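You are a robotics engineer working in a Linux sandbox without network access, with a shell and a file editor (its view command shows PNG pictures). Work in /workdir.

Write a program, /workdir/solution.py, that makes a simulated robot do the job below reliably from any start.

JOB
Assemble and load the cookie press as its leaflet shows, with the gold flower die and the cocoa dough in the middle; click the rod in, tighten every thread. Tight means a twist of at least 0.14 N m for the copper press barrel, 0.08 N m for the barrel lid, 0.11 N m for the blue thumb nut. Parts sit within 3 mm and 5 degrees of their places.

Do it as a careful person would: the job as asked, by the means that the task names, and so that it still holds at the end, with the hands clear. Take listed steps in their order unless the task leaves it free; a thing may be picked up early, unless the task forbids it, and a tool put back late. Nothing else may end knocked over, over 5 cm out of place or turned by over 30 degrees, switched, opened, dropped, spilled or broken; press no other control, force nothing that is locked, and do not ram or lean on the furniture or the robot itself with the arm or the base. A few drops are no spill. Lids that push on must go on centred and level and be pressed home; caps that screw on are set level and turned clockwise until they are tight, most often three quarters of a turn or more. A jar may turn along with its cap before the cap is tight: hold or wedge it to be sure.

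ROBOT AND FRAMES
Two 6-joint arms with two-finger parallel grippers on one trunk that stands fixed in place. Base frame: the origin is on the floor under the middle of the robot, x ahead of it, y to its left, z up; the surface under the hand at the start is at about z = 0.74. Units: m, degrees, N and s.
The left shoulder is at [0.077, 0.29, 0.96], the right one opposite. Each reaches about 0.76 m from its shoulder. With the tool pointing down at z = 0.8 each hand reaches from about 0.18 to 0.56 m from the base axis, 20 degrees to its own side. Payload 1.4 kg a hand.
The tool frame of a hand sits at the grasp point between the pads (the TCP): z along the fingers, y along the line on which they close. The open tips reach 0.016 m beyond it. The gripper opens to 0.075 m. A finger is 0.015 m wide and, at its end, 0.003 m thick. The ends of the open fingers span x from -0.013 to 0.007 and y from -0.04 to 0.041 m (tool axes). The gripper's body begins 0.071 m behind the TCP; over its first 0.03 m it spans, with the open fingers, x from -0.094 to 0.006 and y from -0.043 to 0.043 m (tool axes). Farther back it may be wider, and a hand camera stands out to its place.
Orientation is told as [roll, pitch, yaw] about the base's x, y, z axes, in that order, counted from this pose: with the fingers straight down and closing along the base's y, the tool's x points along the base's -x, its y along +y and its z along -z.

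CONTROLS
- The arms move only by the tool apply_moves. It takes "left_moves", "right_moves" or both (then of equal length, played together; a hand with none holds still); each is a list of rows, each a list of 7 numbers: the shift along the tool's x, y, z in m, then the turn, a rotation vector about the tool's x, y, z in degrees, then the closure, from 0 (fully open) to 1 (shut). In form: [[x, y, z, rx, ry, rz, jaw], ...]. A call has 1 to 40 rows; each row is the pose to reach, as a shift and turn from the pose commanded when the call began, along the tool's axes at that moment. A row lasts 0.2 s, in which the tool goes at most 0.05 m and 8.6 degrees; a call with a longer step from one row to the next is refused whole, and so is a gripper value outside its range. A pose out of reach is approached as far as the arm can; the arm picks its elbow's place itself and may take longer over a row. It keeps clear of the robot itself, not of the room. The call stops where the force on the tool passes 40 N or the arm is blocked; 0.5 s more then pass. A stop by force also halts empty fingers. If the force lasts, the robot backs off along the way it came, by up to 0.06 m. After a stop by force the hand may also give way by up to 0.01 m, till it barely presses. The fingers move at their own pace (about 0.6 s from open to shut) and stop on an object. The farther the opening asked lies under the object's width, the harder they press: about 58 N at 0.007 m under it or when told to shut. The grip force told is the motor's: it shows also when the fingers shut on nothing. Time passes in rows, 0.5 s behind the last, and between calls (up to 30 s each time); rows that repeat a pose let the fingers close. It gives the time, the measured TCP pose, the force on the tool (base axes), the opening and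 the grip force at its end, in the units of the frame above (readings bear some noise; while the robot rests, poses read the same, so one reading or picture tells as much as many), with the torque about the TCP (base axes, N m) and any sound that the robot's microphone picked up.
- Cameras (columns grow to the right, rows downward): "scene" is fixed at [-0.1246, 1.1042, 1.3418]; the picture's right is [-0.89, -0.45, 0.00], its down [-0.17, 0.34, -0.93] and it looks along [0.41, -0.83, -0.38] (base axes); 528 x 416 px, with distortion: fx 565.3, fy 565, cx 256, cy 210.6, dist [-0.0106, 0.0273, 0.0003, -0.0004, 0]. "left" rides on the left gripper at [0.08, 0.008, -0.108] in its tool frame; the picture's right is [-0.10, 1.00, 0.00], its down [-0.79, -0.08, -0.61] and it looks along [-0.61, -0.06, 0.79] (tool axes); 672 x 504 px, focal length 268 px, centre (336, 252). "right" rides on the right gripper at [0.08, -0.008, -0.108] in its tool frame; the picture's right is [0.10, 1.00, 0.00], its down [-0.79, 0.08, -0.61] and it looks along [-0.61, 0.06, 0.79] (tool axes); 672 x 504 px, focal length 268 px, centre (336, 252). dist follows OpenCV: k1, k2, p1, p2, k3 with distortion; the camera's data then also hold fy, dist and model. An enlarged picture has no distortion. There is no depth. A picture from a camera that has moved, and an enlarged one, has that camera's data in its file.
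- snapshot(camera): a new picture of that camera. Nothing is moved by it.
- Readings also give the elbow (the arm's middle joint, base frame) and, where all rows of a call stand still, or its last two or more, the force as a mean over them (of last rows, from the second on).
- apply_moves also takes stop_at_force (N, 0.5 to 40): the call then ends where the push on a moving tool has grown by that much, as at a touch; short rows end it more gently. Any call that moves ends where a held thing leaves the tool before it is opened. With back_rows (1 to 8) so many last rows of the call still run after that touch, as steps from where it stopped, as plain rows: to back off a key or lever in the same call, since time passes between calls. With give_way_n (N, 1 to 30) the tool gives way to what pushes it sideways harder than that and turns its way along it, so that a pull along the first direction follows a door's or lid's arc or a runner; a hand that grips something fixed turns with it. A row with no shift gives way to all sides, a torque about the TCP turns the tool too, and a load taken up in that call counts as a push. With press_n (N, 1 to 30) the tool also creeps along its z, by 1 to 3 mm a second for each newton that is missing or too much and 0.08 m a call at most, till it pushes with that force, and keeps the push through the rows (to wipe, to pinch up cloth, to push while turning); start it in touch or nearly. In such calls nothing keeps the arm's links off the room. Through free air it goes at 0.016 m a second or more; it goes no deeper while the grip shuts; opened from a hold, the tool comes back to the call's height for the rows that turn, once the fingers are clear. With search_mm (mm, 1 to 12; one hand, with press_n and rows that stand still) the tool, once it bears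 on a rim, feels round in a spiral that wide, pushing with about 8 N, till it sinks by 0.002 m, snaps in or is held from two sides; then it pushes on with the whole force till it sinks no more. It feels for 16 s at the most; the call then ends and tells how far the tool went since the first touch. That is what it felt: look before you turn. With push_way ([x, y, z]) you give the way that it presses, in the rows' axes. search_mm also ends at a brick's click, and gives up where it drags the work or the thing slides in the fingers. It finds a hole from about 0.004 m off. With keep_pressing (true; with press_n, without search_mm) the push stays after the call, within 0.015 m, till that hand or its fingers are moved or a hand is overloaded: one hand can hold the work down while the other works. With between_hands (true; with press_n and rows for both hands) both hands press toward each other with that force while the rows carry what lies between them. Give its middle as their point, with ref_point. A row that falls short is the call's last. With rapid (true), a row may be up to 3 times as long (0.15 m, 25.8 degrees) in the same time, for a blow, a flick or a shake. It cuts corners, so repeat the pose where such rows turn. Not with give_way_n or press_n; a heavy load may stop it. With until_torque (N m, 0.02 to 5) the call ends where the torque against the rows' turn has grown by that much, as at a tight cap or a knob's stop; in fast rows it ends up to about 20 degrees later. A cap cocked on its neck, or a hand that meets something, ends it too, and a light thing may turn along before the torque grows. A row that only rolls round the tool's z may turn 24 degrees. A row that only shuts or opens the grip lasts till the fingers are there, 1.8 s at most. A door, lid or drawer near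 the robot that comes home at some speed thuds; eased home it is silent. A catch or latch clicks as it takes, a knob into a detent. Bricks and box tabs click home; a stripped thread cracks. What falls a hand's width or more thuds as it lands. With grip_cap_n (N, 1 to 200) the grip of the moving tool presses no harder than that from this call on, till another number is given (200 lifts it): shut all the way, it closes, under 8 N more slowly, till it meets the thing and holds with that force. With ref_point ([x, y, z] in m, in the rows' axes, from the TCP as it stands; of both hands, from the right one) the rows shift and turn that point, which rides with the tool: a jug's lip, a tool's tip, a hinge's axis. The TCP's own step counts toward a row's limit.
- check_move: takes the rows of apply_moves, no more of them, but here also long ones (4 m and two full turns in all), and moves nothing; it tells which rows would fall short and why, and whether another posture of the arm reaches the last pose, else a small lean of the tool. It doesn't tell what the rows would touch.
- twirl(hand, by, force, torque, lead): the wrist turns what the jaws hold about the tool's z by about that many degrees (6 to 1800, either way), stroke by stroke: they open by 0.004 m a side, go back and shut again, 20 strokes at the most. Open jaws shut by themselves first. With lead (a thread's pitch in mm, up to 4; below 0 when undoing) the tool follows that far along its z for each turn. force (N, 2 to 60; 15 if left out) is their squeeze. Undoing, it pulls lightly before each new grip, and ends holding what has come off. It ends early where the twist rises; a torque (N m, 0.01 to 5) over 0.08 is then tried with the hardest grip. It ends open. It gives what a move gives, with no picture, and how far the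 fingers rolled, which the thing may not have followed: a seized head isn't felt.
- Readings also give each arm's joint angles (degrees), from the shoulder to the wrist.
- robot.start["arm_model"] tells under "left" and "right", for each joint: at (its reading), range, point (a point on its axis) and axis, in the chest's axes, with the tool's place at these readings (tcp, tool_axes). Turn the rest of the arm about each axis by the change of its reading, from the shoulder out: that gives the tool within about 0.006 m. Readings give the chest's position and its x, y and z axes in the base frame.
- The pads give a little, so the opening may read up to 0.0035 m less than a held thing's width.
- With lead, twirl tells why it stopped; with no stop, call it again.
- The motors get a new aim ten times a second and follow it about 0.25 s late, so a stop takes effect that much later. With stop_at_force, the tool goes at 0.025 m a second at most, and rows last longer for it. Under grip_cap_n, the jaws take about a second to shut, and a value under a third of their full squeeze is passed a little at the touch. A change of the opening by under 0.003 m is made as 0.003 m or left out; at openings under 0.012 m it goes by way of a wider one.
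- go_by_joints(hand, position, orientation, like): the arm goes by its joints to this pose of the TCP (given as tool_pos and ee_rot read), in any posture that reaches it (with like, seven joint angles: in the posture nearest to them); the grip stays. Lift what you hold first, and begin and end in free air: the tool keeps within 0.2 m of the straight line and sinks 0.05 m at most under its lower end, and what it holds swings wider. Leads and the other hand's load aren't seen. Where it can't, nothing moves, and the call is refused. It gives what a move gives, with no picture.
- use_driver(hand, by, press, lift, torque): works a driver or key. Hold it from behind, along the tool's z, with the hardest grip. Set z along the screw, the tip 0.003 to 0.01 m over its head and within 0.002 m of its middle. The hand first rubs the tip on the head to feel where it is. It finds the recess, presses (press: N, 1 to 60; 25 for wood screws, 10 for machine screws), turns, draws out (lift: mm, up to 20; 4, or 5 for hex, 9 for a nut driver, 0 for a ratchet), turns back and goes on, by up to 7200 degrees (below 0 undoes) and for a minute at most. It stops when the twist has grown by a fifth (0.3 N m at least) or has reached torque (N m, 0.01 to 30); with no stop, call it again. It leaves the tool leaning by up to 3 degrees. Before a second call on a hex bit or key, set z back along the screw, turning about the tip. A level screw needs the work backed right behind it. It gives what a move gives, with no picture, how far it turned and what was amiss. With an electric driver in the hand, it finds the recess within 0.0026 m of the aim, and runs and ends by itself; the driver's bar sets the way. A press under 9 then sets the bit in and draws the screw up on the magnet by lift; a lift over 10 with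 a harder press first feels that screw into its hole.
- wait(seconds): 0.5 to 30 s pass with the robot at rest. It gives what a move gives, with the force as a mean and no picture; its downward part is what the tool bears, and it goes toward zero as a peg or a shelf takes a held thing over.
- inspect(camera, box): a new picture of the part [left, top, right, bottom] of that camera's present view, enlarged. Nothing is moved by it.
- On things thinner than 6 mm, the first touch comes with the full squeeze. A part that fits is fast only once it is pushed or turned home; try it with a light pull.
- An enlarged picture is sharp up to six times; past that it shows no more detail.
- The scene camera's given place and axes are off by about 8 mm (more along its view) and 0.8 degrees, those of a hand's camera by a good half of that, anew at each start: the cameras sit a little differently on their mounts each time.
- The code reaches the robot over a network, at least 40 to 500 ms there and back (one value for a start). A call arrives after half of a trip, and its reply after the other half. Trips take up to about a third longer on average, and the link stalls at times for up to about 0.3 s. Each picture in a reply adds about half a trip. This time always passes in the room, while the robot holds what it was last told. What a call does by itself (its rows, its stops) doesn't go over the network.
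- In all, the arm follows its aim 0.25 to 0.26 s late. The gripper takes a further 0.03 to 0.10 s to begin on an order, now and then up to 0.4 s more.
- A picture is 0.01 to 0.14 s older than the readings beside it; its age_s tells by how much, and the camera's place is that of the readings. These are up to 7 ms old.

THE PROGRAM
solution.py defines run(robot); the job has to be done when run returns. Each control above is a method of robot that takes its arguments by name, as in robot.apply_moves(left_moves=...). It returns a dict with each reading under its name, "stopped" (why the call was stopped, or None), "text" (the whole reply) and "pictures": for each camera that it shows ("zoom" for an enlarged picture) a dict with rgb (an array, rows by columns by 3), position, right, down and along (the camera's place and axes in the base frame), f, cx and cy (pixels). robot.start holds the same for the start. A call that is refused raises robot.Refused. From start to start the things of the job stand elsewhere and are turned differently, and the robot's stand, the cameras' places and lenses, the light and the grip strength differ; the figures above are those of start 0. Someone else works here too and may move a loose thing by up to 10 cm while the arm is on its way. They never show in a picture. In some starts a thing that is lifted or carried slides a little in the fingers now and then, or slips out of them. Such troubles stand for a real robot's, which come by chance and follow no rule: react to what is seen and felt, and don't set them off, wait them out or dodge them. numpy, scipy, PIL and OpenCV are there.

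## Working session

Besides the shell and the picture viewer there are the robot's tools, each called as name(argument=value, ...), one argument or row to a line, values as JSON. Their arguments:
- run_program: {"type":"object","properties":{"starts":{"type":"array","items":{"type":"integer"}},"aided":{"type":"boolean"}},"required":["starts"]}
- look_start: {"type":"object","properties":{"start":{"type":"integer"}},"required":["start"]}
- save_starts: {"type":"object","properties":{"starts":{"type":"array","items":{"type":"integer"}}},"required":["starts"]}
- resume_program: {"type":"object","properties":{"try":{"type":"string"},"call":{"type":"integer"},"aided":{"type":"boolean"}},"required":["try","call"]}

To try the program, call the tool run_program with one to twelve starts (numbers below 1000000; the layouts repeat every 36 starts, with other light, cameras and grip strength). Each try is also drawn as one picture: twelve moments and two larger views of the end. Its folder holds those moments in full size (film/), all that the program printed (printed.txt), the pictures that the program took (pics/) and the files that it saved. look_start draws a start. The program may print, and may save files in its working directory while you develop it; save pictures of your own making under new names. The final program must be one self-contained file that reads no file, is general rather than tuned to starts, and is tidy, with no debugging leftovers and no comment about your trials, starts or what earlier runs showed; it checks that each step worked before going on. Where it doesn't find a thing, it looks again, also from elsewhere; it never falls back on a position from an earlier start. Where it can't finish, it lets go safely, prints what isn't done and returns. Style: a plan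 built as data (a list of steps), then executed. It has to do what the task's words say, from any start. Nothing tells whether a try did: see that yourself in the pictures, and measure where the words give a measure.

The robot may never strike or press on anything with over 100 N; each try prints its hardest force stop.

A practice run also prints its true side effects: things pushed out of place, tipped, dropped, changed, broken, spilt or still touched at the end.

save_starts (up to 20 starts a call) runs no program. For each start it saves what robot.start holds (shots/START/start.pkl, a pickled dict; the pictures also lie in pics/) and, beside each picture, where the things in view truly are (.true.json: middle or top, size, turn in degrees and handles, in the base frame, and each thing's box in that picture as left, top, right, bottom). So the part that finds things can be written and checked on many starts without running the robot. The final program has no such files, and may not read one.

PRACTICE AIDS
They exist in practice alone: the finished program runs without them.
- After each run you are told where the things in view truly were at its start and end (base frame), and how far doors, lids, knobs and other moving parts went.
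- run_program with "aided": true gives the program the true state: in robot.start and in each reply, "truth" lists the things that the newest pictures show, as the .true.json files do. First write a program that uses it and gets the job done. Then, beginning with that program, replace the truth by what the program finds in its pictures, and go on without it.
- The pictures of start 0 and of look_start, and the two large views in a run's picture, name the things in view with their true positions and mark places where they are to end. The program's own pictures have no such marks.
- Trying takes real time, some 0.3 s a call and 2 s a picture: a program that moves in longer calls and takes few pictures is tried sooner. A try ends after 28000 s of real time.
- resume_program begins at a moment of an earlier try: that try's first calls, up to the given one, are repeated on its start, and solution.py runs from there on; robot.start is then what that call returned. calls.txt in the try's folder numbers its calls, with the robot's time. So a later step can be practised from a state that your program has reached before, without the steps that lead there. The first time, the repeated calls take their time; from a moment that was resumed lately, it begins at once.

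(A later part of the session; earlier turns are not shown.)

```bash
cd /workdir && cat src/job.py
```

```text
PLAN = [
    ("survey", "table"),
    ("stand", "foot"),
    ("insert", "die"),
    ("insert", "barrel"),
    ("screw", "barrel"),
    ("insert", "honey"),
    ("insert", "cocoa"),
    ("insert", "honey"),
    ("insert", "piston"),
    ("insert", "rod"),
    ("click", "rod"),
    ("insert", "lid"),
    ("screw", "lid"),
    ("align", "rod"),
    ("insert", "handle"),
    ("insert", "nut"),
    ("screw", "nut"),
    ("leave", "press"),
]
ATTEMPTS = 6
DOUGH_BED, DOUGH_STEP = 0.02, 0.0294
PALM_POINT = np.array([-0.026, 0, -0.064])
ROD_LENGTH, TAP_FROM, TAP_STROKE, TAP_STEP = 0.094, 0.07, 0.09, 0.0005
SECOND_TRIES = np.array([(0.3, 0), (1.2, 0), (-0.7, 0), (2, 0), (0.6, 0.8), (0.6, -0.8), (-1.5, 0)]) * 0.0013


class Job:
    """The steps of the plan. Each can be begun again after trouble."""

    def __init__(self, robot):
        self.world = World(robot)
        self.eyes, self.planner, self.hands = Eyes(self.world), Planner(self.world), Hands(self.world)
        self.worker, self.foot, self.part, self.levels = None, None, None, {}

    def do(self, action, name):
        trouble = self.part = None
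        for _ in range(ATTEMPTS):
            if self.world.heard("crash"):
                raise Trouble("something has broken")
            try:
                if trouble:
                    self.recover(trouble)
                return getattr(self, action)(name)
            except (Trouble, self.world.robot.Refused) as error:
                print(f"{action} {name}: {error}")
                trouble = error
        raise trouble

    def loose(self, name):
        """The part of that name that is still to be put into the press."""
        self.part = self.part or next(thing for thing in self.world.things if thing.name == name and thing not in self.world.pressed)
        return self.part

    def survey(self, _):
        pictures = []
        for arm in self.world.arms:
            if arm.mount is arm.told_mount and not arm.find_mount(arm.adopt(self.world.robot.start["pictures"][arm.side])):
                arm.find_mount(arm.picture())
        for arm in self.world.arms[::-1]:
            pictures += self.eyes.look_round(arm, SURVEY[arm.side])
        missing = self.eyes.take_stock(pictures)
        if missing:
            for arm in self.world.arms[::-1]:
                pictures += self.eyes.look_round(arm, np.array(SURVEY[arm.side]) + [10, -3, 6, -6, 0, -20])
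            missing = self.eyes.take_stock(pictures)
        if missing:
            raise Trouble("not found: " + ", ".join(missing))

    def carrier(self, thing):
        return next((arm for arm in self.world.arms if arm.held is thing), None)

    def put_aside(self, thing, move):
        if not np.isfinite(move.cost):
            raise Trouble(f"neither hand can get at the {thing.name}")
        self.hands.take(thing, move)
        self.hands.set_down(move.arm, move.end)

    def stand(self, name):
        """Put the foot where one hand can work from above and the other reach in from the side."""
        world, planner = self.world, self.planner
        self.foot, world.pressed = world.named(name), []
        self.worker, in_the_way = planner.choose_site()
        for thing in in_the_way:
            anywhere = [(np.zeros(len(PARTS[thing.name].grasps)), PARTS[thing.name].grasps)] * 2
            self.put_aside(thing, planner.detour(thing, self.worker, anywhere))
        if np.linalg.norm((self.foot.T[:3, 3] - planner.site)[:2]) > 0.012:
            ends = planner.each_arm(planner.handling, self.foot, pose(planner.site))
            move = planner.best_move(self.foot, planner.each_arm(planner.handling, self.foot, self.foot.T), ends)
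            if not np.isfinite(move.cost):
                self.put_aside(self.foot, planner.detour(self.foot, self.worker, ends))
                move = planner.best_move(self.foot, planner.each_arm(planner.handling, self.foot, self.foot.T), ends)
            self.put_aside(self.foot, move)
        world.pressed = [self.foot]

    def entries(self, thing):
        """Poses in which a part can go into the press; the handle has to fit the square, and leave the rod free to be held."""
        entry = pose(apply(self.foot.T, PARTS[thing.name].entry * UP))
        if thing.name != "handle":
            return entry @ TURNS
        ends = spun(entry, azimuth(self.world.named("rod").T[:3, 0]) + np.arange(0, 360, 90))
        costs = np.array([self.planner.hold(self.worker, self.foot.T[:3, 3], azimuth(end[:3, 0]))[0] for end in ends[:2]])
        return ends[np.tile(costs <= costs.min() + 1, 2)]

    def fetch(self, thing):
        """Take a part in a grasp in which it can go into the press, by way of a free spot if that is easier."""
        planner = self.planner
        ends = planner.each_arm(planner.fitting, thing, self.entries(thing))
        for last in (False, True):
            move = planner.best_move(thing, planner.each_arm(planner.handling, thing, thing.T), ends)
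            aside = Move(np.inf) if last or move.cost < 7 or thing.name == "rod" else planner.detour(thing, self.worker, ends)
            if np.isfinite(move.cost) and move.cost <= aside.cost:
                return self.hands.take(thing, move)
            self.put_aside(thing, aside)

    def line_up(self, arm, thing):
        """Look at the press past the held part. Gives the part's poses at its entry and where it is let go."""
        world, hands, part = self.world, self.hands, PARTS[thing.name]
        ends = self.entries(thing)
        over = max(world.top() - ends[0, 2, 3], 0) + 0.008
        tools = ends @ inv(thing.grip)
        costs = self.planner.awkwardness(arm, tools, over, arm.width, [thing] + world.pressed)
        views = np.array([[shifted(tool, over * UP + part.view[0] * np.cross(tool[:3, 1], UP) + side * part.view[1] * tool[:3, 1])
                           for side in (1, -1)] for tool in tools])
        costs = costs[:, None] + 0.3 * self.planner.awkwardness(arm, views, 0, arm.width, [thing] + world.pressed)
        if not np.isfinite(costs.min()):
            raise Trouble(f"the {thing.name} cannot be put in as it is held")
        best = np.unravel_index(costs.argmin(), costs.shape)
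        hands.approach(arm, views[best], 0)
        hands.feel(arm)
        hands.spot(arm, self.foot, least=0.3)
        axes, target = ends[best[0], :3, :3], self.foot
        if thing.name in ("rod", "lid", "handle", "nut"):
            target = world.named("piston" if thing.name == "rod" else "rod")
            hands.spot(arm, target, LEANING, 0.25)
        if thing.name == "handle":
            self.read_square(arm, target)
            axes = rot(UP * wrap(angle_about(UP, axes[:, 0], target.T[:3, 0]), math.pi / 2)) @ axes
        level = apply(inv(target.T), self.foot.T[:3, 3])[2]
        entry = pose(apply(target.T, (level + max(part.entry, 0.21 * (thing.name == "lid"))) * UP), axes)
        entry[2, 3] = self.foot.T[2, 3] + part.entry
        base = self.foot if thing.name == "lid" else target
        end = pose([*apply(base.T, (part.release[0] + (base is target) * level) * UP)[:2], self.foot.T[2, 3] + part.release[0]], axes)
        arm.slide(shifted(entry, over * UP) @ inv(thing.grip), speed=0.012)
        return entry, end

    def read_square(self, arm, rod):
        """Measure how the square on the rod is turned."""
        square, body = Thing("square", rod.T, [SQUARE]), rod.body
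        rod.body = [solid for solid in body if solid[0] is not SQUARE]
        picture = self.hands.close_up(arm, square, 0.012)
        fits = [self.world.find(picture, square, [0.0003] * 3 + [0.002, 0.002, 0.2], guess=T, count=1) for T in spun(rod.T, range(0, 90, 15))]
        rod.body = body
        fit = max(filter(None, fits), key=lambda fit: fit.support, default=None)
        if fit:
            rod.T = pose(rod.T[:3, 3], fit.T[:3, :3])

    def insert(self, name):
        """Put a part into the press."""
        world, hands, part = self.world, self.hands, PARTS[name]
        thing = self.loose(name)
        if thing in world.pressed:
            return
        if not self.carrier(thing):
            self.fetch(thing)
        arm = self.carrier(thing)
        for shift in SECOND_TRIES:
            entry, end = self.line_up(arm, thing)
            shift = shift[0] * np.cross(arm.tool[:3, 1], UP) + shift[1] * arm.tool[:3, 1]
            hands.bring(arm, shifted(entry, shift + 0.003 * UP))
            for _ in range(3):
                shift += hands.sight(arm)
                miss = (world.pose_of(thing) - shifted(entry, shift))[:3, 3]
                if np.linalg.norm(miss * [1, 1, 0.3]) < 0.0008:
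                    break
                hands.bring(arm, shifted(entry, shift), 0.0006)
            hands.lower(arm, shifted(entry, shift), shifted(end, shift), 0.002 if part.entry > 0.21 or name == "rod" else 0.003)
            if self.entered(arm):
                break
            hands.rise(arm, world.top() + 0.008 - world.pose_of(thing)[2, 3])
        else:
            raise Trouble(f"the {name} does not go in")
        hands.let_go(arm, 0.03 if name == "piston" else min(part.opening + 0.006, 0.075))
        thing.T = pose([*end[:2, 3], self.foot.T[2, 3] + self.rest_height(thing)], end[:3, :3])
        lowest = apply(arm.tool, [0, 0, 0.016])[2]
        hands.rise(arm, max(world.top(), thing.corners()[:, 2].max()) + 0.012 - lowest)
        if not (self.in_place(thing, arm) or name == "die" and self.prod(thing)):
            raise Lost(thing, "in its place")

    def entered(self, arm):
        """Whether the held part is far enough in to be let go. The foot's mouth is shallow, so there it has to look centred too."""
        name, shallow = arm.held.name, arm.held.name in ("die", "barrel")
        if shallow:
            self.hands.sight(arm)
        at = (self.world.pose_of(arm.held) - self.foot.T)[:3, 3]
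        if at[2] < PARTS[name].release[1] and not (shallow and np.linalg.norm(at[:2]) > 0.002):
            return True
        return name in THREADS and self.caught(arm)

    def prod(self, die):
        """Push down, with the tips of the shut fingers, a die that hangs aslant in the foot. Tells whether it is in place then."""
        world, hands, arm = self.world, self.hands, self.worker
        if not world.on_press(die.middle(), 0.005):
            return False
        tools = TURNS @ top_grasps(PARTS["die"].rest, [0])[0]
        tool = tools[self.planner.awkwardness(arm, pose(self.foot.T[:3, 3]) @ tools, 0.03, 0, [die, self.foot]).argmin()]
        hands.approach(arm, shifted(tool, self.foot.T[:3, 3]), 0.03, 0.001)
        hands.spot(arm, self.foot, least=0.3)
        arm.slide(shifted(tool, self.foot.T[:3, 3] + 0.022 * UP), within=0.0015)
        arm.slide(shifted(tool, self.foot.T[:3, 3]), speed=0.003)
        hands.rise(arm, 0.03)
        return self.in_place(die)

    def caught(self, arm):
        """Try with a light lift whether the held part's thread has taken, so that the press comes along; if so, set it back."""
        world, hands, foot = self.world, self.hands, self.foot
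        hands.spot(arm, foot, least=0.3)
        low, before = world.pose_of(arm.held), arm.tool
        hands.rise(arm, 0.012)
        picture = hands.close_up(arm, foot, 0.015)
        fits = [world.find(picture, foot, NEARBY * [0.6, 0.6, 0.6, 3, 3, 1], guess=T, count=1) for T in (foot.T, arm.tool @ inv(before) @ foot.T)]
        left, lifted = [fit.merit if fit else 0 for fit in fits]
        if lifted < max(left, 0.3):
            return False
        hands.lower(arm, world.pose_of(arm.held), shifted(low, -0.005 * UP), 0.003)
        return True

    def rest_height(self, thing):
        return PARTS[thing.name].rest or DOUGH_BED + DOUGH_STEP * sum(PARTS[other.name].force is None for other in self.world.pressed)

    def peer(self, aside, turn):
        """Bring the working hand's camera over the press, at a distance from its axis."""
        arm, axis = self.worker, self.foot.T[:3, 3] * [1, 1, 0]
        yaws = azimuth(axis - arm.base) + turn + np.arange(-30, 31, 15)
        tools = np.array([pose(axis + (0.08 - aside) * heading(yaw) + (self.world.top() + 0.035) * UP, hand_axes(yaw, -lean))
                          for yaw in yaws for lean in (0, 15, 30)])
        costs = self.planner.awkwardness(arm, tools, 0, 0.075)
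        if np.isfinite(costs.min()):
            self.hands.approach(arm, tools[costs.argmin()], 0, 0.075)
        return arm

    def in_place(self, thing, arm=None):
        """Look, if need be from several sides, whether a part lies where it should in the press; if so it belongs to it from now on."""
        world, brittle, before = self.world, PARTS[thing.name].force is None, thing.T
        world.pressed.append(thing)
        height = self.rest_height(thing) - DOUGH_STEP * brittle
        thing.T = upright(before, apply(self.foot.T, height * UP))
        views = [(0.012, 0), (0.012, 60), (0.012, -60)] if brittle else [(0.07, 0), (0.07, 70), (0.05, -70)]
        for view in ([None] if arm and not brittle else []) + views:
            eye = self.peer(*view) if view else arm
            try:
                self.hands.spot(eye, self.foot, least=0.3)
                self.hands.spot(eye, thing, PERCHED, 0.35)
            except Lost:
                continue
            at = inv(self.foot.T) @ thing.T
            if abs(at[2, 3] - height) < (0.008 if brittle else 0.0045) and np.linalg.norm(at[:2, 3]) < 0.004 and tilt(at) < (9 if brittle else 4.5):
                return True
        world.pressed.remove(thing)
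        return False

    def click(self, name):
        """Tap the rod home with the palm, from a little nearer each time; a lasting push would crush the dough."""
        world, hands, arm = self.world, self.hands, self.worker
        rod = world.named(name)
        if not world.heard("snap"):
            tools = pose(apply(rod.T, ROD_LENGTH * UP)) @ TURNS @ pose(axes=FINGERS_DOWN) @ pose(-PALM_POINT)
            costs = self.planner.awkwardness(arm, tools, TAP_FROM, 0.05, world.pressed)
            if not np.isfinite(costs.min()):
                raise Trouble("the hand cannot get over the rod")
            hands.approach(arm, tools[costs.argmin()], TAP_FROM, 0.05)
            hands.spot(arm, self.foot, least=0.3)
            hands.spot(arm, rod, PERCHED, 0.3)
            touch = pose([*apply(rod.T, ROD_LENGTH * UP)[:2], self.foot.T[2, 3] + PARTS[name].rest + ROD_LENGTH], tools[costs.argmin(), :3, :3])
            arm.slide(shifted(touch, TAP_FROM * UP) @ pose(-PALM_POINT), within=0.0015, point=PALM_POINT, rise=1)
            arm.relax()
            for _ in range(50):
                arm.flick(TAP_STROKE, TAP_STEP)
                if arm.stopped or world.heard("snap") or world.heard("crash"):
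                    break
            hands.rise(arm, touch[2, 3] + TAP_STROKE - apply(arm.tool, PALM_POINT)[2])
        if not world.heard("snap"):
            raise Trouble("the rod did not click")
        rod.T = shifted(rod.T, -0.002 * UP)

    def align(self, name):
        """Turn the rod, if need be, so that the handle can lie across the way by which the other hand will come to hold it."""
        world, hands, planner, rod = self.world, self.hands, self.planner, self.world.named(name)
        for _ in range(3):
            arm = self.peer(0.07, 0)
            hands.spot(arm, self.foot, least=0.3)
            hands.spot(arm, rod, LEANING, 0.25)
            self.read_square(arm, rod)
            axis, yaw = self.foot.T[:3, 3], azimuth(rod.T[:3, 0])
            least, hold = planner.hold(arm, axis)
            if hold is None:
                raise Trouble("the other hand cannot reach the rod")
            if min(planner.hold(arm, axis, yaw + turn)[0] for turn in (0, 90)) < least + 1.3:
                return
            turn = wrap(azimuth(hold[:3, 2]) - yaw, 90)
            middle = np.mean(planner.sweep(arm, world.named("nut"), axis + PARTS["nut"].rest * UP))
            start, end = spun(pose(axis), [middle - turn / 2, middle + turn / 2]) @ top_grasps(0.175, [0])[0]
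            hands.approach(arm, start, 0.048, PARTS[name].opening)
            arm.slide(start, within=0.0012, point=PAD)
            hands.shut(arm, rod, 20)
            arm.slide(end, speed=0.02)
            arm.set_jaw(PARTS[name].opening)
            rod.T = spun(rod.T, [turn])[0]
            hands.rise(arm, 0.048)
        raise Trouble("the rod does not turn")

    def hold_rod(self):
        """Take hold of the rod under the handle with the other hand, so that it cannot turn with the nut."""
        world, hands, rod = self.world, self.hands, self.world.named("rod")
        holder = world.other(self.worker)
        tool = self.planner.hold(self.worker, self.foot.T[:3, 3], azimuth(world.named("handle").T[:3, 0]))[1]
        if tool is None:
            raise Trouble("the other hand cannot reach the rod")
        hold = shifted(tool, -self.foot.T[:3, 3])
        hands.approach(holder, tool @ pose([0, 0, -0.06]), 0, PARTS["rod"].opening)
        for back, spread in ((0.025, 1.3 * ON_TABLE), (0, NEARBY)):
            hands.spot(holder, self.foot, spread, 0.3)
            holder.slide(shifted(hold, self.foot.T[:3, 3]) @ pose([0, 0, -back]), within=0.001 + back / 10, point=PAD)
        holder.anchored = True
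        hands.shut(holder, rod, FULL_GRIP)
        return holder.q

    def release_rod(self):
        holder = self.world.other(self.worker)
        if holder.anchored:
            holder.set_jaw(PARTS["rod"].opening)
            holder.slide(holder.tool @ pose([0, 0, -0.06]))
            holder.anchored = False

    def screw(self, name):
        """Run a part down its thread stroke by stroke and tighten it, pushing so that the foot cannot turn along."""
        world, hands, arm = self.world, self.hands, self.worker
        thing, part, thread = world.named(name), PARTS[name], THREADS[name]
        other = self.hold_rod() if name == "nut" else None
        yaws = self.planner.sweep(arm, thing, thing.T[:3, 3], other)
        if len(yaws) < 8:
            raise Trouble(f"there is no room to turn the {name}")
        grasps = spun(np.eye(4), yaws) @ thread.grasp
        tools = pose(thing.T[:3, 3] + 0.026 * UP) @ grasps
        best = self.planner.awkwardness(arm, tools, 0, part.opening, world.pressed).argmin()
        above, grasp = tools[best], grasps[best]
        hands.approach(arm, above, 0, part.opening)
        self.levels.setdefault(name, self.level(arm, thing))
        arm.slide(pose(thing.T[:3, 3]) @ grasp)
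        sweep, stiff, tight = yaws[0] - yaws[-1], False, False
        while not tight:
            left = 360 * thread.turns - 40 - thing.screwed
            if left < -400:
                raise Trouble(f"the {name} does not get tight")
            if left > 20 and not stiff:
                stroke = min(left, sweep)
                grip = hands.turn_to(arm, thing, yaws[0] - (sweep - stroke) / 2)
                angles = np.linspace(0, stroke, int(stroke / (45 if thread.push else 110)) + 2)[1:]
                stiff = hands.twist(arm, thing, grip, angles, thread.push, 0.6 * thread.twist) is not None
            else:
                stroke = min(70, sweep)
                grip = hands.turn_to(arm, thing, yaws[0] - (sweep - stroke) / 2)
                twist = hands.twist(arm, thing, grip, np.arange(5, stroke + 1, 5), 1.3 * thread.push, thread.twist)
                stiff, tight = False, twist is not None and twist > thread.twist
            arm.set_jaw(part.opening)
        hands.rise(arm, above[2, 3] - arm.tool[2, 3])
        arm.slide(above, speed=0.02)
        self.release_rod()
        if self.levels[name] - self.level(arm, thing) < part.rest - thread.seat - 0.0025:
            raise Trouble(f"the {name} is not screwed home")
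        thing.T = self.foot.T @ pose(thread.seat * UP)
        if name != "nut":
            self.foot.body.append((thing.body[0][0], pose(thread.seat * UP)))
            world.things.remove(thing)
            world.pressed.remove(thing)

    def level(self, arm, thing):
        """Measure how high a part sits on the press."""
        self.hands.spot(arm, self.foot, least=0.3)
        self.hands.spot(arm, thing, PERCHED, 0.3)
        return (inv(self.foot.T) @ thing.T)[2, 3]

    def leave(self, _):
        for arm in self.world.arms:
            self.world.park(arm)

    def recover(self, trouble):
        """Get the hands clear, put down what cannot be used as it is held, and look for what is lost."""
        world, hands = self.world, self.hands
        lost = trouble.thing if isinstance(trouble, Lost) else None
        for arm in sorted(world.arms, key=lambda arm: arm.anchored):
            if arm.anchored:
                self.release_rod()
                continue
            if arm.held and not hands.holds(arm):
                lost = arm.held
                hands.let_go(arm, PARTS[lost.name].opening)
            elif not arm.held and arm.jaw > 0.99:
                arm.set_jaw(min(arm.width + 0.016, 0.075))
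            low = min(apply(arm.tool, [0, 0, 0.016])[2], arm.held.corners(world.pose_of(arm.held))[:, 2].min() if arm.held else 9)
            near = world.pressed and np.linalg.norm((arm.tool - self.foot.T)[:2, 3]) < 0.07
            if low < (world.top() + 0.008 if near else TABLE + 0.05):
                hands.rise(arm, (world.top() + 0.012 if near else TABLE + 0.055) - low)
        for arm in world.arms:
            if arm.held is lost is not None:
                self.release_unseen(arm)
            elif arm.held and not lost and arm.held.name != "rod":
                self.put_back(arm)
        if lost:
            self.find_again(lost)

    def release_unseen(self, arm):
        """Open the fingers on a brittle part that no longer shows between them, low over a free spot in case it is still there."""
        thing, last = arm.held, self.world.pose_of(arm.held)
        try:
            self.put_back(arm)
        except Lost:
            thing.T = last
        if arm.held:
            self.hands.let_go(arm, PARTS[thing.name].opening)

    def put_back(self, arm):
        thing = arm.held
        lies = np.array([T @ turn for T in self.planner.lies(thing, self.worker) for turn in TURNS])
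        costs = self.planner.awkwardness(arm, lies @ inv(thing.grip), PARTS[thing.name].rise, opening_for(thing)) if len(lies) else [np.inf]
        if np.isfinite(min(costs)):
            self.hands.set_down(arm, lies[np.argmin(costs)])

    def find_again(self, thing):
        world = self.world
        if thing in world.pressed:
            self.eyes.look_for(self.foot)
        elif thing is self.part and world.on_press(thing.middle(), 0.07) and self.in_place(thing):
            return
        elif thing.name == "rod":
            holder = world.named("rod holder")
            if self.eyes.look_for(holder):
                thing.T = shifted(holder.T, 0.008 * UP)
        elif not self.eyes.look_for(thing) and not world.on_press(thing.middle()):
            raise Lost(thing, "to be seen anywhere")

    def give_up(self):
        """Leave nothing in the hands, and the hands clear."""
        for step in (lambda: self.recover(Trouble()), lambda: self.leave(None)):
            try:
                step()
            except (Trouble, self.world.robot.Refused) as error:
                print(f"while letting go: {error}")


def run(robot):
    job = Job(robot)
    for count, (action, name) in enumerate(PLAN):
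        try:
            job.do(action, name)
        except (Trouble, robot.Refused) as error:
            job.give_up()
            print(f"Stopped, as {error}. Not done: " + ", ".join(" ".join(step) for step in PLAN[count:]))
            return
    print("The cookie press is assembled and loaded.")
```

```bash
cd /workdir && cat src/world.py src/sight.py src/shapes.py src/parts.py
```

```text
LIFTS = np.radians([(0, -8, 0, 4, 0, 0), (0, -8, -8, 12, 0, 0), (0, -18, 0, 6, 0, 0), (0, -18, -14, 20, 0, 0), (0, -30, 0, 5, 0, 0),
                    (0, -30, -20, 20, 0, 0), (0, -45, -10, 10, 0, 0)])


class Thing:
    """Something on the table: a list of (shape, pose) pairs and the pose T of the whole."""

    def __init__(self, name, T=None, shapes=None):
        self.name, self.T = name, T
        self.body = [(shape, np.eye(4)) for shape in shapes or SHAPES[name]]
        self.grip, self.screwed = None, 0.0

    def solids(self, T=None):
        T = self.T if T is None else T
        return [(shape, T @ at) for shape, at in self.body]

    def corners(self, T=None):
        return np.vstack([apply(at, shape.corners) for shape, at in self.solids(T)])

    def middle(self, T=None):
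        corners = self.corners(T)
        return (corners.min(0) + corners.max(0)) / 2

    def distance(self, points):
        return np.min([shape.distance(apply(inv(at), points)) for shape, at in self.solids()], 0)


class World:
    """What the robot knows of the table, and moves that keep clear of it."""

    def __init__(self, robot):
        self.robot = robot
        self.left, self.right = self.arms = [Arm(robot, "left"), Arm(robot, "right")]
        self.things, self.pressed = [], []
        self.shelf = Thing("shelf", np.eye(4))
        self.table = None

    def named(self, name):
        return next(thing for thing in self.things if thing.name == name)

    def heard(self, sound):
        return any(sound in arm.heard for arm in self.arms)

    def on_press(self, point, within=0.03):
        return bool(self.pressed) and np.linalg.norm((point - self.pressed[0].T[:3, 3])[:2]) < within

    def top(self):
        """How high the press reaches."""
        return max(thing.corners()[:, 2].max() for thing in self.pressed)

    def move(self, thing, T):
        """Note a thing's new pose; the foot takes along what is built on it."""
        for rider in self.pressed[1:] if thing.name == "foot" else []:
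            rider.T = T @ inv(thing.T) @ rider.T
        thing.T = T

    def press(self):
        """The foot and all that is built on it, as one thing."""
        whole = Thing("press", self.pressed[0].T, [FOOT])
        whole.body = [(shape, inv(whole.T) @ T) for thing in self.pressed for shape, T in thing.solids()]
        return whole

    def inside(self, points):
        """How far the points lie within the table's outline."""
        return -(points[..., :2] @ self.table[:, :2].T + self.table[:, 2]).max(-1)

    def ground(self, thing, point):
        """The height above the table at which a thing would stand at a point."""
        for bed in self.standing():
            if bed.name in BEDS.get(thing.name, ()) and bed.distance(np.r_[point[:2], TABLE + 0.002]) < 0:
                return BEDS[thing.name][bed.name]
        return 0.0

    def other(self, arm):
        return self.right if arm is self.left else self.left

    def standing(self):
        return [thing for thing in self.things if thing.T is not None and thing.grip is None]

    def clearance(self, arm, q, width=None, ignore=(), alone=False):
        """Least distance of the arm from everything else for each posture in q; alone leaves out its load and the other arm."""
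        centres, radii = arm.balls(q, width)
        guard = np.r_[radii[:-9] + 0.02, radii[-9] + 0.002]
        room = np.minimum((centres[..., 2] - radii - TABLE + 0.006).min(-1), (self.shelf.distance(centres[..., :-8, :]) - guard).min(-1))
        if not alone:
            room = np.minimum(room, self.apart(arm, q, width, self.other(arm).q) - 0.005)
        if arm.held and not alone:
            tool = arm.chain.forward(q)
            corners = np.einsum("...ij,nj->...ni", tool[..., :3, :3], arm.held.corners(arm.held.grip)) + tool[..., None, :3, 3]
            room = np.minimum(room, corners[..., 2].min(-1) - TABLE + 0.01)
            centres, radii = np.concatenate([centres, corners], -2), np.r_[radii, np.zeros(corners.shape[-2])]
        for thing in self.standing():
            corners = thing.corners()
            near = np.all((centres > corners.min(0) - 0.08) & (centres < corners.max(0) + 0.08), -1)
            if thing not in ignore and near.any():
                distance = np.full(near.shape, 0.08)
                distance[near] = thing.distance(centres[near])
                room = np.minimum(room, (distance - radii).min(-1))
        return room

    def apart(self, arm, q, width, others):
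        """Least distance of the arm from the other one, whose joint angles are given."""
        (mine, radii), (theirs, sizes) = arm.balls(q, width), self.other(arm).balls(others)
        distance = np.linalg.norm(mine[..., radii > 0.003, None, :] - theirs[sizes > 0.003], axis=-1)
        return (distance - radii[radii > 0.003, None] - sizes[sizes > 0.003]).min((-1, -2))

    def ways_up(self, arm, q):
        """Joint paths that lift the hand from a posture, the lowest first: straight up, or by raising the arm."""
        ways = [np.array([q, np.clip(q + lift, arm.chain.low + 0.03, arm.chain.high - 0.03)]) for lift in LIFTS]
        path, room = arm.chain.solve(np.array([shifted(arm.chain.forward(q), height * UP) for height in np.arange(1, 9) * 0.03]))
        ways += [np.vstack([q, path[:count]]) for count in (2, 4, 6, 8) if room[:count].min() > 0.03]
        return [q[None]] + sorted(ways, key=lambda way: arm.chain.forward(way[-1])[2, 3])

    def travel(self, arm, goal, speed=0.035):
        """Go to a pose by the joints, rising over whatever is in the way."""
        end, room = arm.chain.solve(goal)
        if room < -0.02:
            raise Trouble(f"the {arm.side} arm cannot reach there")
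        ends = self.clearance(arm, np.array([arm.q, end]))
        ups, downs = self.ways_up(arm, arm.q), self.ways_up(arm, end)
        best = np.inf, None
        for a, b in sorted(np.ndindex(len(ups), len(downs)), key=lambda ab: (max(ab), sum(ab))):
            via = np.vstack([ups[a], downs[b][::-1]])
            path = np.vstack([np.linspace(p, n, int(np.abs(n - p).max() / 0.035) + 2)[1:] for p, n in zip(via, via[1:])])
            at = arm.chain.forward(path)[:, :3, 3]
            gone = np.cumsum(np.linalg.norm(np.diff(at, axis=0, prepend=[arm.tool[:3, 3]]), axis=1))
            wanted = np.minimum(np.minimum(ends[0] + 0.15 * gone, ends[1] + 0.15 * (gone[-1] - gone)) - 0.002, 0.022)
            clear = self.clearance(arm, path)
            if clear.min() > min(*ends, 0.006) - 0.003 and (wanted - clear).max() < best[0]:
                best = (wanted - clear).max(), path
            if best[0] <= 0:
                break
        if best[1] is None:
            raise Trouble(f"the {arm.side} arm has no free way")
        if arm.adrift and ends[0] > 0.012:
            arm.regain_aim()
        arm.follow(best[1], speed if best[0] < 0.008 else speed / 2)
        arm.expect_free()
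        if arm.adrift and ends[1] > 0.012:
            arm.regain_aim()
            arm.follow([end], speed)

    def park(self, arm):
        goal = pose(arm.base + 0.25 * heading(25 * arm.sign) + 0.98 * UP, hand_axes(25 * arm.sign))
        if gap(arm.tool, goal)[0] > 0.03:
            self.travel(arm, goal)

    def covers(self, picture, thing):
        """Solids that may hide a part of the thing, in the camera's frame."""
        back = inv(picture.T)
        pixels = picture.project(apply(back, thing.corners(self.pose_of(thing))))
        found = list(picture.hand)
        for other in self.things:
            if other is not thing and other.T is not None and not (thing.name == "press" and other in self.pressed):
                for shape, T in other.solids(back @ self.pose_of(other)):
                    theirs = picture.project(apply(T, shape.corners))
                    if np.all(theirs.max(0) > pixels.min(0) - 8) and np.all(theirs.min(0) < pixels.max(0) + 8):
                        found.append((shape, T))
        other = self.other(picture.arm)
        return found + [(shape, back @ T) for shape, T in other.hand_solids() + self.shelf.solids()]

    def pose_of(self, thing):
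        for arm in self.arms:
            if arm.held is thing:
                thing.T = arm.tool @ thing.grip
        return thing.T

    def find(self, picture, thing, spread, axes=np.eye(3), guess=None, count=3):
        """Fit a thing near where it should be; spread is along and about the axes. The fit's T is in the base frame."""
        guess = self.pose_of(thing) if guess is None else guess
        back = inv(picture.T)
        fit = locate(picture, thing.body, back @ guess, back @ pose(thing.middle(guess), axes), spread,
                     self.covers(picture, thing), count)
        if fit:
            fit.T = picture.T @ fit.T
        return fit

    def calibrate(self, sightings, pictures):
        """Joint offsets, the arms' stands and the things' places from sightings: (picture, thing, its middle in the camera's frame)."""
        things = list({id(thing): thing for _, thing, _ in sightings}.values())
        which = np.array([things.index(thing) for _, thing, _ in sightings])
        side = np.array([self.arms.index(picture.arm) for picture, _, _ in sightings])
        readings = np.array([picture.reading for picture, _, _ in sightings])
        seen = np.array([point for _, _, point in sightings])
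        middles = np.array([thing.middle() for thing in things])
        sizes = np.array([np.ptp(thing.corners(), axis=0).max() for thing in things])[which]
        far = np.linalg.norm(seen, axis=1)
        doubt = np.tile([0.035] * 6 + [0.003] * 3 + [0.006] * 2 + [0.004] * 3, 2)

        def errors(x):
            places = middles + np.c_[x[28:].reshape(-1, 2), np.zeros(len(things))]
            miss = np.zeros(seen.shape)
            for k, arm in enumerate(self.arms):
                offsets, chain, mount = arm.corrected(x[14 * k:14 * k + 14])
                T = chain.forward(readings[side == k] + offsets) @ mount
                miss[side == k] = np.einsum("nji,nj->ni", T[:, :3, :3], places[which[side == k]] - T[:, :3, 3]) - seen[side == k]
            deep = np.sum(miss * seen, 1) / far
            across = (miss - deep[:, None] * seen / far[:, None]) / (0.0005 + 0.002 * far[:, None])
            return np.r_[across.ravel(), deep / (0.001 + 0.0015 * far ** 2 / sizes)], x[:28] / doubt

        x = np.r_[self.left.errors, self.right.errors, np.zeros(2 * len(things))]
        for scale in (20, 5, 2, 1.5):
            weights = 1 / np.sqrt(1 + (errors(x)[0] / scale) ** 2)
            x = optimize.least_squares(lambda x: np.concatenate([e * w for e, w in zip(errors(x), (weights, 1))]), x,
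                                       x_scale=0.01, max_nfev=8).x
        for arm, found in zip(self.arms, x[:28].reshape(2, 14)):
            arm.errors = found
            arm.offsets, arm.chain, arm.mount = arm.corrected(found)
        for thing, shift in zip(things, x[28:].reshape(-1, 2)):
            thing.T = shifted(thing.T, [*shift, 0])
        for picture in pictures:
            picture.arm.place(picture)


CELL = 0.003
GRID = np.dstack(np.meshgrid(np.arange(0.12, 0.9, CELL), np.arange(-0.42, 0.68, CELL), indexing="ij"))


def over(value, limit, softness=0.06):
    return 0.5 + 0.5 * np.tanh((value - limit) / softness)


def from_above(picture, height):
    """The picture laid on a level plane: colours (red/green, blue/green, brightness; logs, the table's taken off) and weights."""
    if height not in picture.maps:
        points = np.dstack([GRID, np.full(GRID.shape[:2], TABLE + height)])
        seen = apply(inv(picture.T), points)
        pixels = picture.project(seen)
        shown = picture.shows(pixels) & (seen[..., 2] > 0.03) & ~picture.hides(pixels)
        far = np.linalg.norm(seen, axis=-1)
        weight = shown * ((picture.T[2, 3] - TABLE) / far) ** 3 * 0.3 / far
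        r, g, b = np.moveaxis(np.log(picture.sample(picture.smooth(), pixels) + 8), -1, 0)
        colour = np.dstack([r - g, b - g, (r + g + b) / 3])
        middle = shown & (np.abs(GRID - [0.43, 0.15]) < [0.17, 0.28]).all(-1)
        colour -= np.median(colour[middle], 0) if middle.sum() > 300 else np.nan
        picture.maps[height] = np.float16(np.nan_to_num(colour)), np.float16(weight * np.isfinite(colour[..., 0]))
    return picture.maps[height]


def colour_map(pictures, height, test):
    """How far each cell passes a colour test, over all the pictures, and how well it was seen."""
    passed = weight = np.float32(0)
    for picture in pictures:
        colour, own = map(np.float32, from_above(picture, height))
        passed, weight = passed + test(*np.moveaxis(colour, -1, 0)) * own, weight + own
    return passed / (weight + 1e-3), weight


def patches(pictures, look, count, near=None):
    """Level poses (best first) at which a patch of the look's colour and size stands out from what is round it."""
    share, _ = colour_map(pictures, look.height, look.colour)
    length, width = look.size
    half = int((length / 2 + 0.02) / CELL)
    offsets = np.dstack(np.mgrid[-half:half + 1, -half:half + 1]) * CELL
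    yaws = np.radians(np.arange(0, 180, 1 / length if length > width else 180))
    scores = []
    for yaw in yaws:
        along, across = np.moveaxis(np.abs(offsets @ rot(yaw * UP)[:2, :2]), -1, 0)
        out = np.hypot(np.maximum(along - (length - width) / 2, 0), across) - width / 2
        inside, rim = out < -0.001, (out > 0.004) & (out < 0.016)
        scores.append(cv2.filter2D(share, -1, (inside / inside.sum() - rim / rim.sum()).astype(np.float32)))
    best, way = np.max(scores, 0), np.argmax(scores, 0)
    if near is not None:
        best[np.linalg.norm(GRID - near[0][:2], axis=-1) > near[1]] = 0
    found = []
    while len(found) < count and best.max() > 0.15:
        at = np.unravel_index(best.argmax(), best.shape)
        found.append((pose([*GRID[at], TABLE], rot(yaws[way[at]] * UP)), best[at]))
        best[np.linalg.norm(GRID - GRID[at], axis=-1) < 0.4 * length + 0.01] = 0
    return found


class Look:
    """How a thing shows from above: a test of its colour, its size and the height it shows at (mm), the least merit
    with which a patch counts as this thing, and the ways it may lie."""

    def __init__(self, colour, size, height, least, lies=(np.eye(4),)):
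        self.colour, self.least, self.lies = colour, least, lies
        self.size, self.height = np.array(size) / 1000, height / 1000


def blue(r, b, light):
    return over(b - r, 0.45)


def wooden(r, b, light):
    return over(r - b, 0.35) * over(-r, -0.36)


def bare(r, b, light):
    return over(-abs(r - b), -0.07, 0.02) * over(light, -0.7)


def lying(radius, length, slope):
    """The two ways in which a round thing lies along x, with its own x down."""
    flat = pose([0, 0, radius], rot([0, math.radians(90 - slope), 0])) @ pose([0, 0, -length / 2])
    return flat, pose(axes=rot(math.pi * UP)) @ flat


LOOKS = {
    "foot": Look(blue, (80, 80), 12, 0.57),
    "lid": Look(blue, (56, 56), 12, 0.57),
    "nut": Look(blue, (27, 27), 12, 0.65),
    "die holder": Look(lambda r, b, light: over(r - b, 0.12) / 2 + over(r - b, 0.35) / 2, (248, 60), 12, 0.64),
    "die": Look(lambda r, b, light: over(-b - r, 0.3), (47, 47), 25, 0.6),
    "plate": Look(lambda r, b, light: np.clip(0.4 + 2.5 * light + 2 * np.clip(r - b, -0.2, 0.2), -0.5, 1), (164, 164), 10, 0.7),
    "cocoa": Look(lambda r, b, light: over(r, 0.19) * over(-light, 0.22, 0.1), (39, 39), 25, 0.78),
    "honey": Look(lambda r, b, light: over(-b, 0.22) * over(light, -0.15, 0.1), (39, 39), 25, 0.7),
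    "barrel": Look(lambda r, b, light: over(r, 0.33) * over(-b, 0.22), (118, 50), 25, 0.6, lying(0.0252, 0.112, 1.5)),
    "rod holder": Look(wooden, (62, 62), 25, 0.8, spun(np.eye(4), range(0, 90, 10))),
    "handle": Look(lambda r, b, light: over(r, 0.17) * over(-light, 0.05, 0.1), (88, 20), 12, 0.74),
    "piston": Look(lambda r, b, light: np.clip(0.5 + 1.5 * light, -1, 1.5) * over(-abs(r - b), -0.2), (41, 41), 12, 0.62),
}


def rounded(length, width, radius):
    a = np.radians([0, 30, 60, 90])
    corner = np.array([length, width]) / 2 - radius + radius * np.stack([np.cos(a), np.sin(a)], 1)
    half = np.vstack([corner, corner[::-1] * [-1, 1]])
    return np.vstack([half, -half])


def rectangle(length, width):
    return np.array([(1, 1), (-1, 1), (-1, -1), (1, -1)]) * [length / 2, width / 2]


def ring(middle, radius):
    loop = [middle + radius * heading(angle) for angle in range(0, 361, 30)]
    return list(zip(loop, loop[1:]))


FOOT = Turned([(39, 0), (40, 0), (40, 3), (28.5, 15.6), (28.5, 32), (27.5, 33), (25.7, 33), (24.5, 31.5), (24.5, 17),
               (20, 17), (20, 13), (25, 13)], [1, 2, 5, 6, 9, 10], [2, 3])
DIE = Turned([(0, 0), (22.5, 0), (23.5, 1), (23.5, 6.8), (20.3, 6.8), (20.3, 1.9), (0, 1.9)], [2, 3, 4, 5], [2])
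HOLES = Lines(1000 * DIE.corners, sum((ring(1.9 * UP + 10.4 * heading(a), 3.5) for a in range(0, 360, 60)), ring(1.9 * UP, 2.95)))
BARREL = Turned([(22, 0), (23.2, 0), (23.7, 0.9), (23.7, 9), (24, 9.2), (24, 97.5), (26.5, 100), (24, 101), (24, 111.3),
                 (23.3, 112), (22, 112)], [0, 2, 6, 7, 9, 10], [4, 7])
DOUGH = Turned([(0, 0), (18, 0), (19.5, 1.6), (19.5, 25.2), (18.3, 28.6), (10, 29.7), (0, 30)], [], [2], soft=[1, 2, 3, 4])
PISTON = Turned([(0, 0), (19.5, 0), (20.5, 1.4), (20.5, 10), (19.5, 11), (9, 11), (9, 26), (6.35, 26), (5.3, 25), (5.3, 11),
                 (0, 11)], [2, 3, 4, 6, 7, 8], [2, 5])
SHAFT = Turned([(0, 0), (5, 0), (5, 71.9), (0, 71.9)], [1, 2], [1])
SQUARE = prism(rectangle(7.07, 7.07), 72, 82, uprights=True, floor=False)
STUD = Turned([(0, 82.1), (2.85, 82.1), (2.85, 84.5), (2.85, 92.5), (2, 94), (0, 94)], [4], [2, 3])
LID = Turned([(25, 0), (27, 0), (28.2, 1.5), (28.2, 12.8), (26.7, 15.4), (10.9, 15.4), (9.9, 22.3), (6.5, 22.3), (5.6, 21.3),
              (5.6, 12), (25, 12)], [4, 5, 6, 7, 8], [2], soft=[1, 2, 3])
HANDLE = prism(rounded(88, 20, 8), 0, 12, [rectangle(9, 9)])
NUT = Turned([(0, 0), (11.5, 0), (12.6, 1.5), (12.6, 12.7), (11.5, 14.7), (6, 16.8), (0, 17)], [], [2], soft=[1, 2, 3, 4, 5])
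PLATE = Turned([(0, 0), (62, 0), (83, 8), (83, 11), (76, 11), (60, 3.7), (0, 3.7)], [3], [])
ROD_HOLDER = prism(rectangle(56, 56), 0, 32, uprights=True)
DIE_HOLDER = prism(rectangle(236, 60), 0, 12, uprights=True)
SHELF = prism(rectangle(320, 920), 800, 850)


SPINS = np.arange(0, 360, 15)
TURNS = spun(np.eye(4), SPINS)


def top_grasps(tip, leans):
    """Tool poses in an upright part's frame, with the lowest corner of the fingers at the height tip."""
    grasps = []
    for lean in leans:
        axes = hand_axes(0, -lean)
        pad = np.array([0.001 + 0.003 * math.sin(math.radians(lean)), 0, 0.012])
        grasps.append(pose([*-(axes @ pad)[:2], tip - (FINGER[:4] @ axes[2]).min() / 1000], axes))
    return np.array(grasps)


def wall_grasps(leans):
    """Tool poses across the barrel's wall, as high as its collar and the palm allow."""
    pad = spatial.ConvexHull(FINGER[:, [0, 2]] / 1000).equations
    collar = np.array([(x, 0, 0.099) for x in np.linspace(-0.011, 0.011, 5)])
    grasps = []
    for lean in leans:
        for flip in (0, math.pi):
            axes = hand_axes(0, -lean) @ rot(flip * UP)
            for height in (0.072, 0.064, 0.056, 0.048):
                grasp = pose(height * UP - 0.001 * axes[:, 2], axes)
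                beside = (apply(inv(grasp), collar)[:, [0, 2]] @ pad[:, :2].T + pad[:, 2]).max(1).min()
                if beside > 0.004 and apply(inv(grasp), BARREL.corners)[:, 2].min() > -0.06:
                    grasps.append(grasp)
                    break
    return np.array(grasps)


class Part:
    """How a part is handled. Lengths are given in mm, and heights are those of its bottom in the press.

    width, tip, force: where and how hard the fingers hold it (no force: it is brittle). lean: how far the hand may lean
    at the press. view: from how far ahead and aside the hand looks at the press. entry: where the part is lined up.
    release: between which heights it is let go. rest: where it then comes to lie."""

    def __init__(self, shapes, width, tip, force, lean=0, view=(0, 0), entry=0, release=(0, 0), rest=0, rise=30, grasps=None):
        self.shapes, self.force = shapes, force
        self.width, self.tip, self.entry, self.rest, self.rise = np.array([width, tip, entry, rest, rise]) / 1000
        self.view, self.release = np.array([view, release]) / 1000
        self.opening = min(self.width + 0.016, 0.075)
        self.grasps = top_grasps(self.tip, (-10, 0, 10, 20, 27, 34, 40, 45, 50)) if grasps is None else grasps
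        self.fit = np.degrees(np.arccos(-self.grasps[:, 2, 2])) < lean + 0.5
        self.turns, self.askew = np.array([TURNS] * len(self.grasps)), np.zeros(len(TURNS))


class Bar(Part):
    """A part that is not round. It can be taken by an end too, and swings into line when the fingers close on it askew."""

    def __init__(self, *arguments):
        super().__init__(*arguments)
        pivots = [np.eye(4)] * len(self.grasps) + [pose([-0.028, 0, 0])] * 4
        self.grasps = np.array(pivots) @ np.vstack([self.grasps, self.grasps[-4:]])
        self.fit = np.r_[self.fit, [False] * 4]
        angles = np.arange(-45, 46, 15)
        self.turns = np.array([[end @ turn @ inv(pivot) for end in spun(np.eye(4), (0, 180)) for turn in spun(pivot, angles)]
                               for pivot in pivots])
        self.askew = np.tile(np.abs(angles), 2)


class Thread:
    """A thread: its pitch and the seat of its part in mm, its turns, and the grasp, grip, push and twist that it is tightened with."""

    def __init__(self, pitch, seat, turns, tip, lean, force, push, twist):
        self.pitch, self.seat, self.turns, self.force, self.push, self.twist = pitch / 1000, seat / 1000, turns, force, push, twist
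        self.grasp = top_grasps(tip / 1000, [lean])[0]


PARTS = {
    "foot": Part([FOOT], 57, 19, 30),
    "die": Part([DIE], 47, 2.5, 20, 20, (0, 60), 36.5, (30.5, 35), 17),
    "barrel": Part([BARREL], 48, 103.5, FULL_GRIP, 62, (0, 75), 36.5, (25, 34.5), 30, 50, wall_grasps(range(30, 141, 10))),
    "honey": Part([DOUGH], 39, 16, None, 34, (0, 50), 141, (124, 131)),
    "cocoa": Part([DOUGH], 39, 16, None, 34, (0, 50), 141, (124, 131)),
    "piston": Part([PISTON], 18, 15, 25, 20, (0, 50), 141, (120, 130), 108.2),
    "rod": Part([SHAFT, SQUARE, STUD], 10, 45, FULL_GRIP, 50, (0, 15), 138, (123, 128.5), 121, 50),
    "lid": Part([LID], 56.4, 7, 30, 27, (40, 0), 204, (126, 135), 131),
    "handle": Bar([HANDLE], 20, 4, 30, 27, (0, 28), 216.5, (194, 198.5), 191),
    "nut": Part([NUT], 25.4, 5, 25, 27, (28, 0), 216.5, (206, 212), 209.7),
}
THREADS = {
    "barrel": Thread(3, 23.8, 2, 103.5, 0, 40, 12, 0.25),
    "lid": Thread(3, 124.5, 2, 5, -10, 40, 12, 0.2),
    "nut": Thread(1, 203.5, 6, 5, 0, 22, 0, 0.2),
}
STANDS = {"plate": [PLATE], "rod holder": [ROD_HOLDER], "die holder": [DIE_HOLDER], "other die": [DIE], "shelf": [SHELF]}
SHAPES = {**STANDS, **{name: part.shapes for name, part in PARTS.items()}}
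BEDS = {"honey": {"plate": 0.0037}, "cocoa": {"plate": 0.0037}, "die": {"die holder": 0.02}, "die holder": {"die": 0, "other die": 0},
        "plate": {"honey": 0, "cocoa": 0}, "rod holder": {"rod": 0}}
WHOLE_PRESS = [Turned([(0, 0), (40, 0), (29, 16), (29, 147), (0, 147)], [], []), Turned([(0, 0), (12, 0), (12, 215), (0, 215)], [], [])]
```

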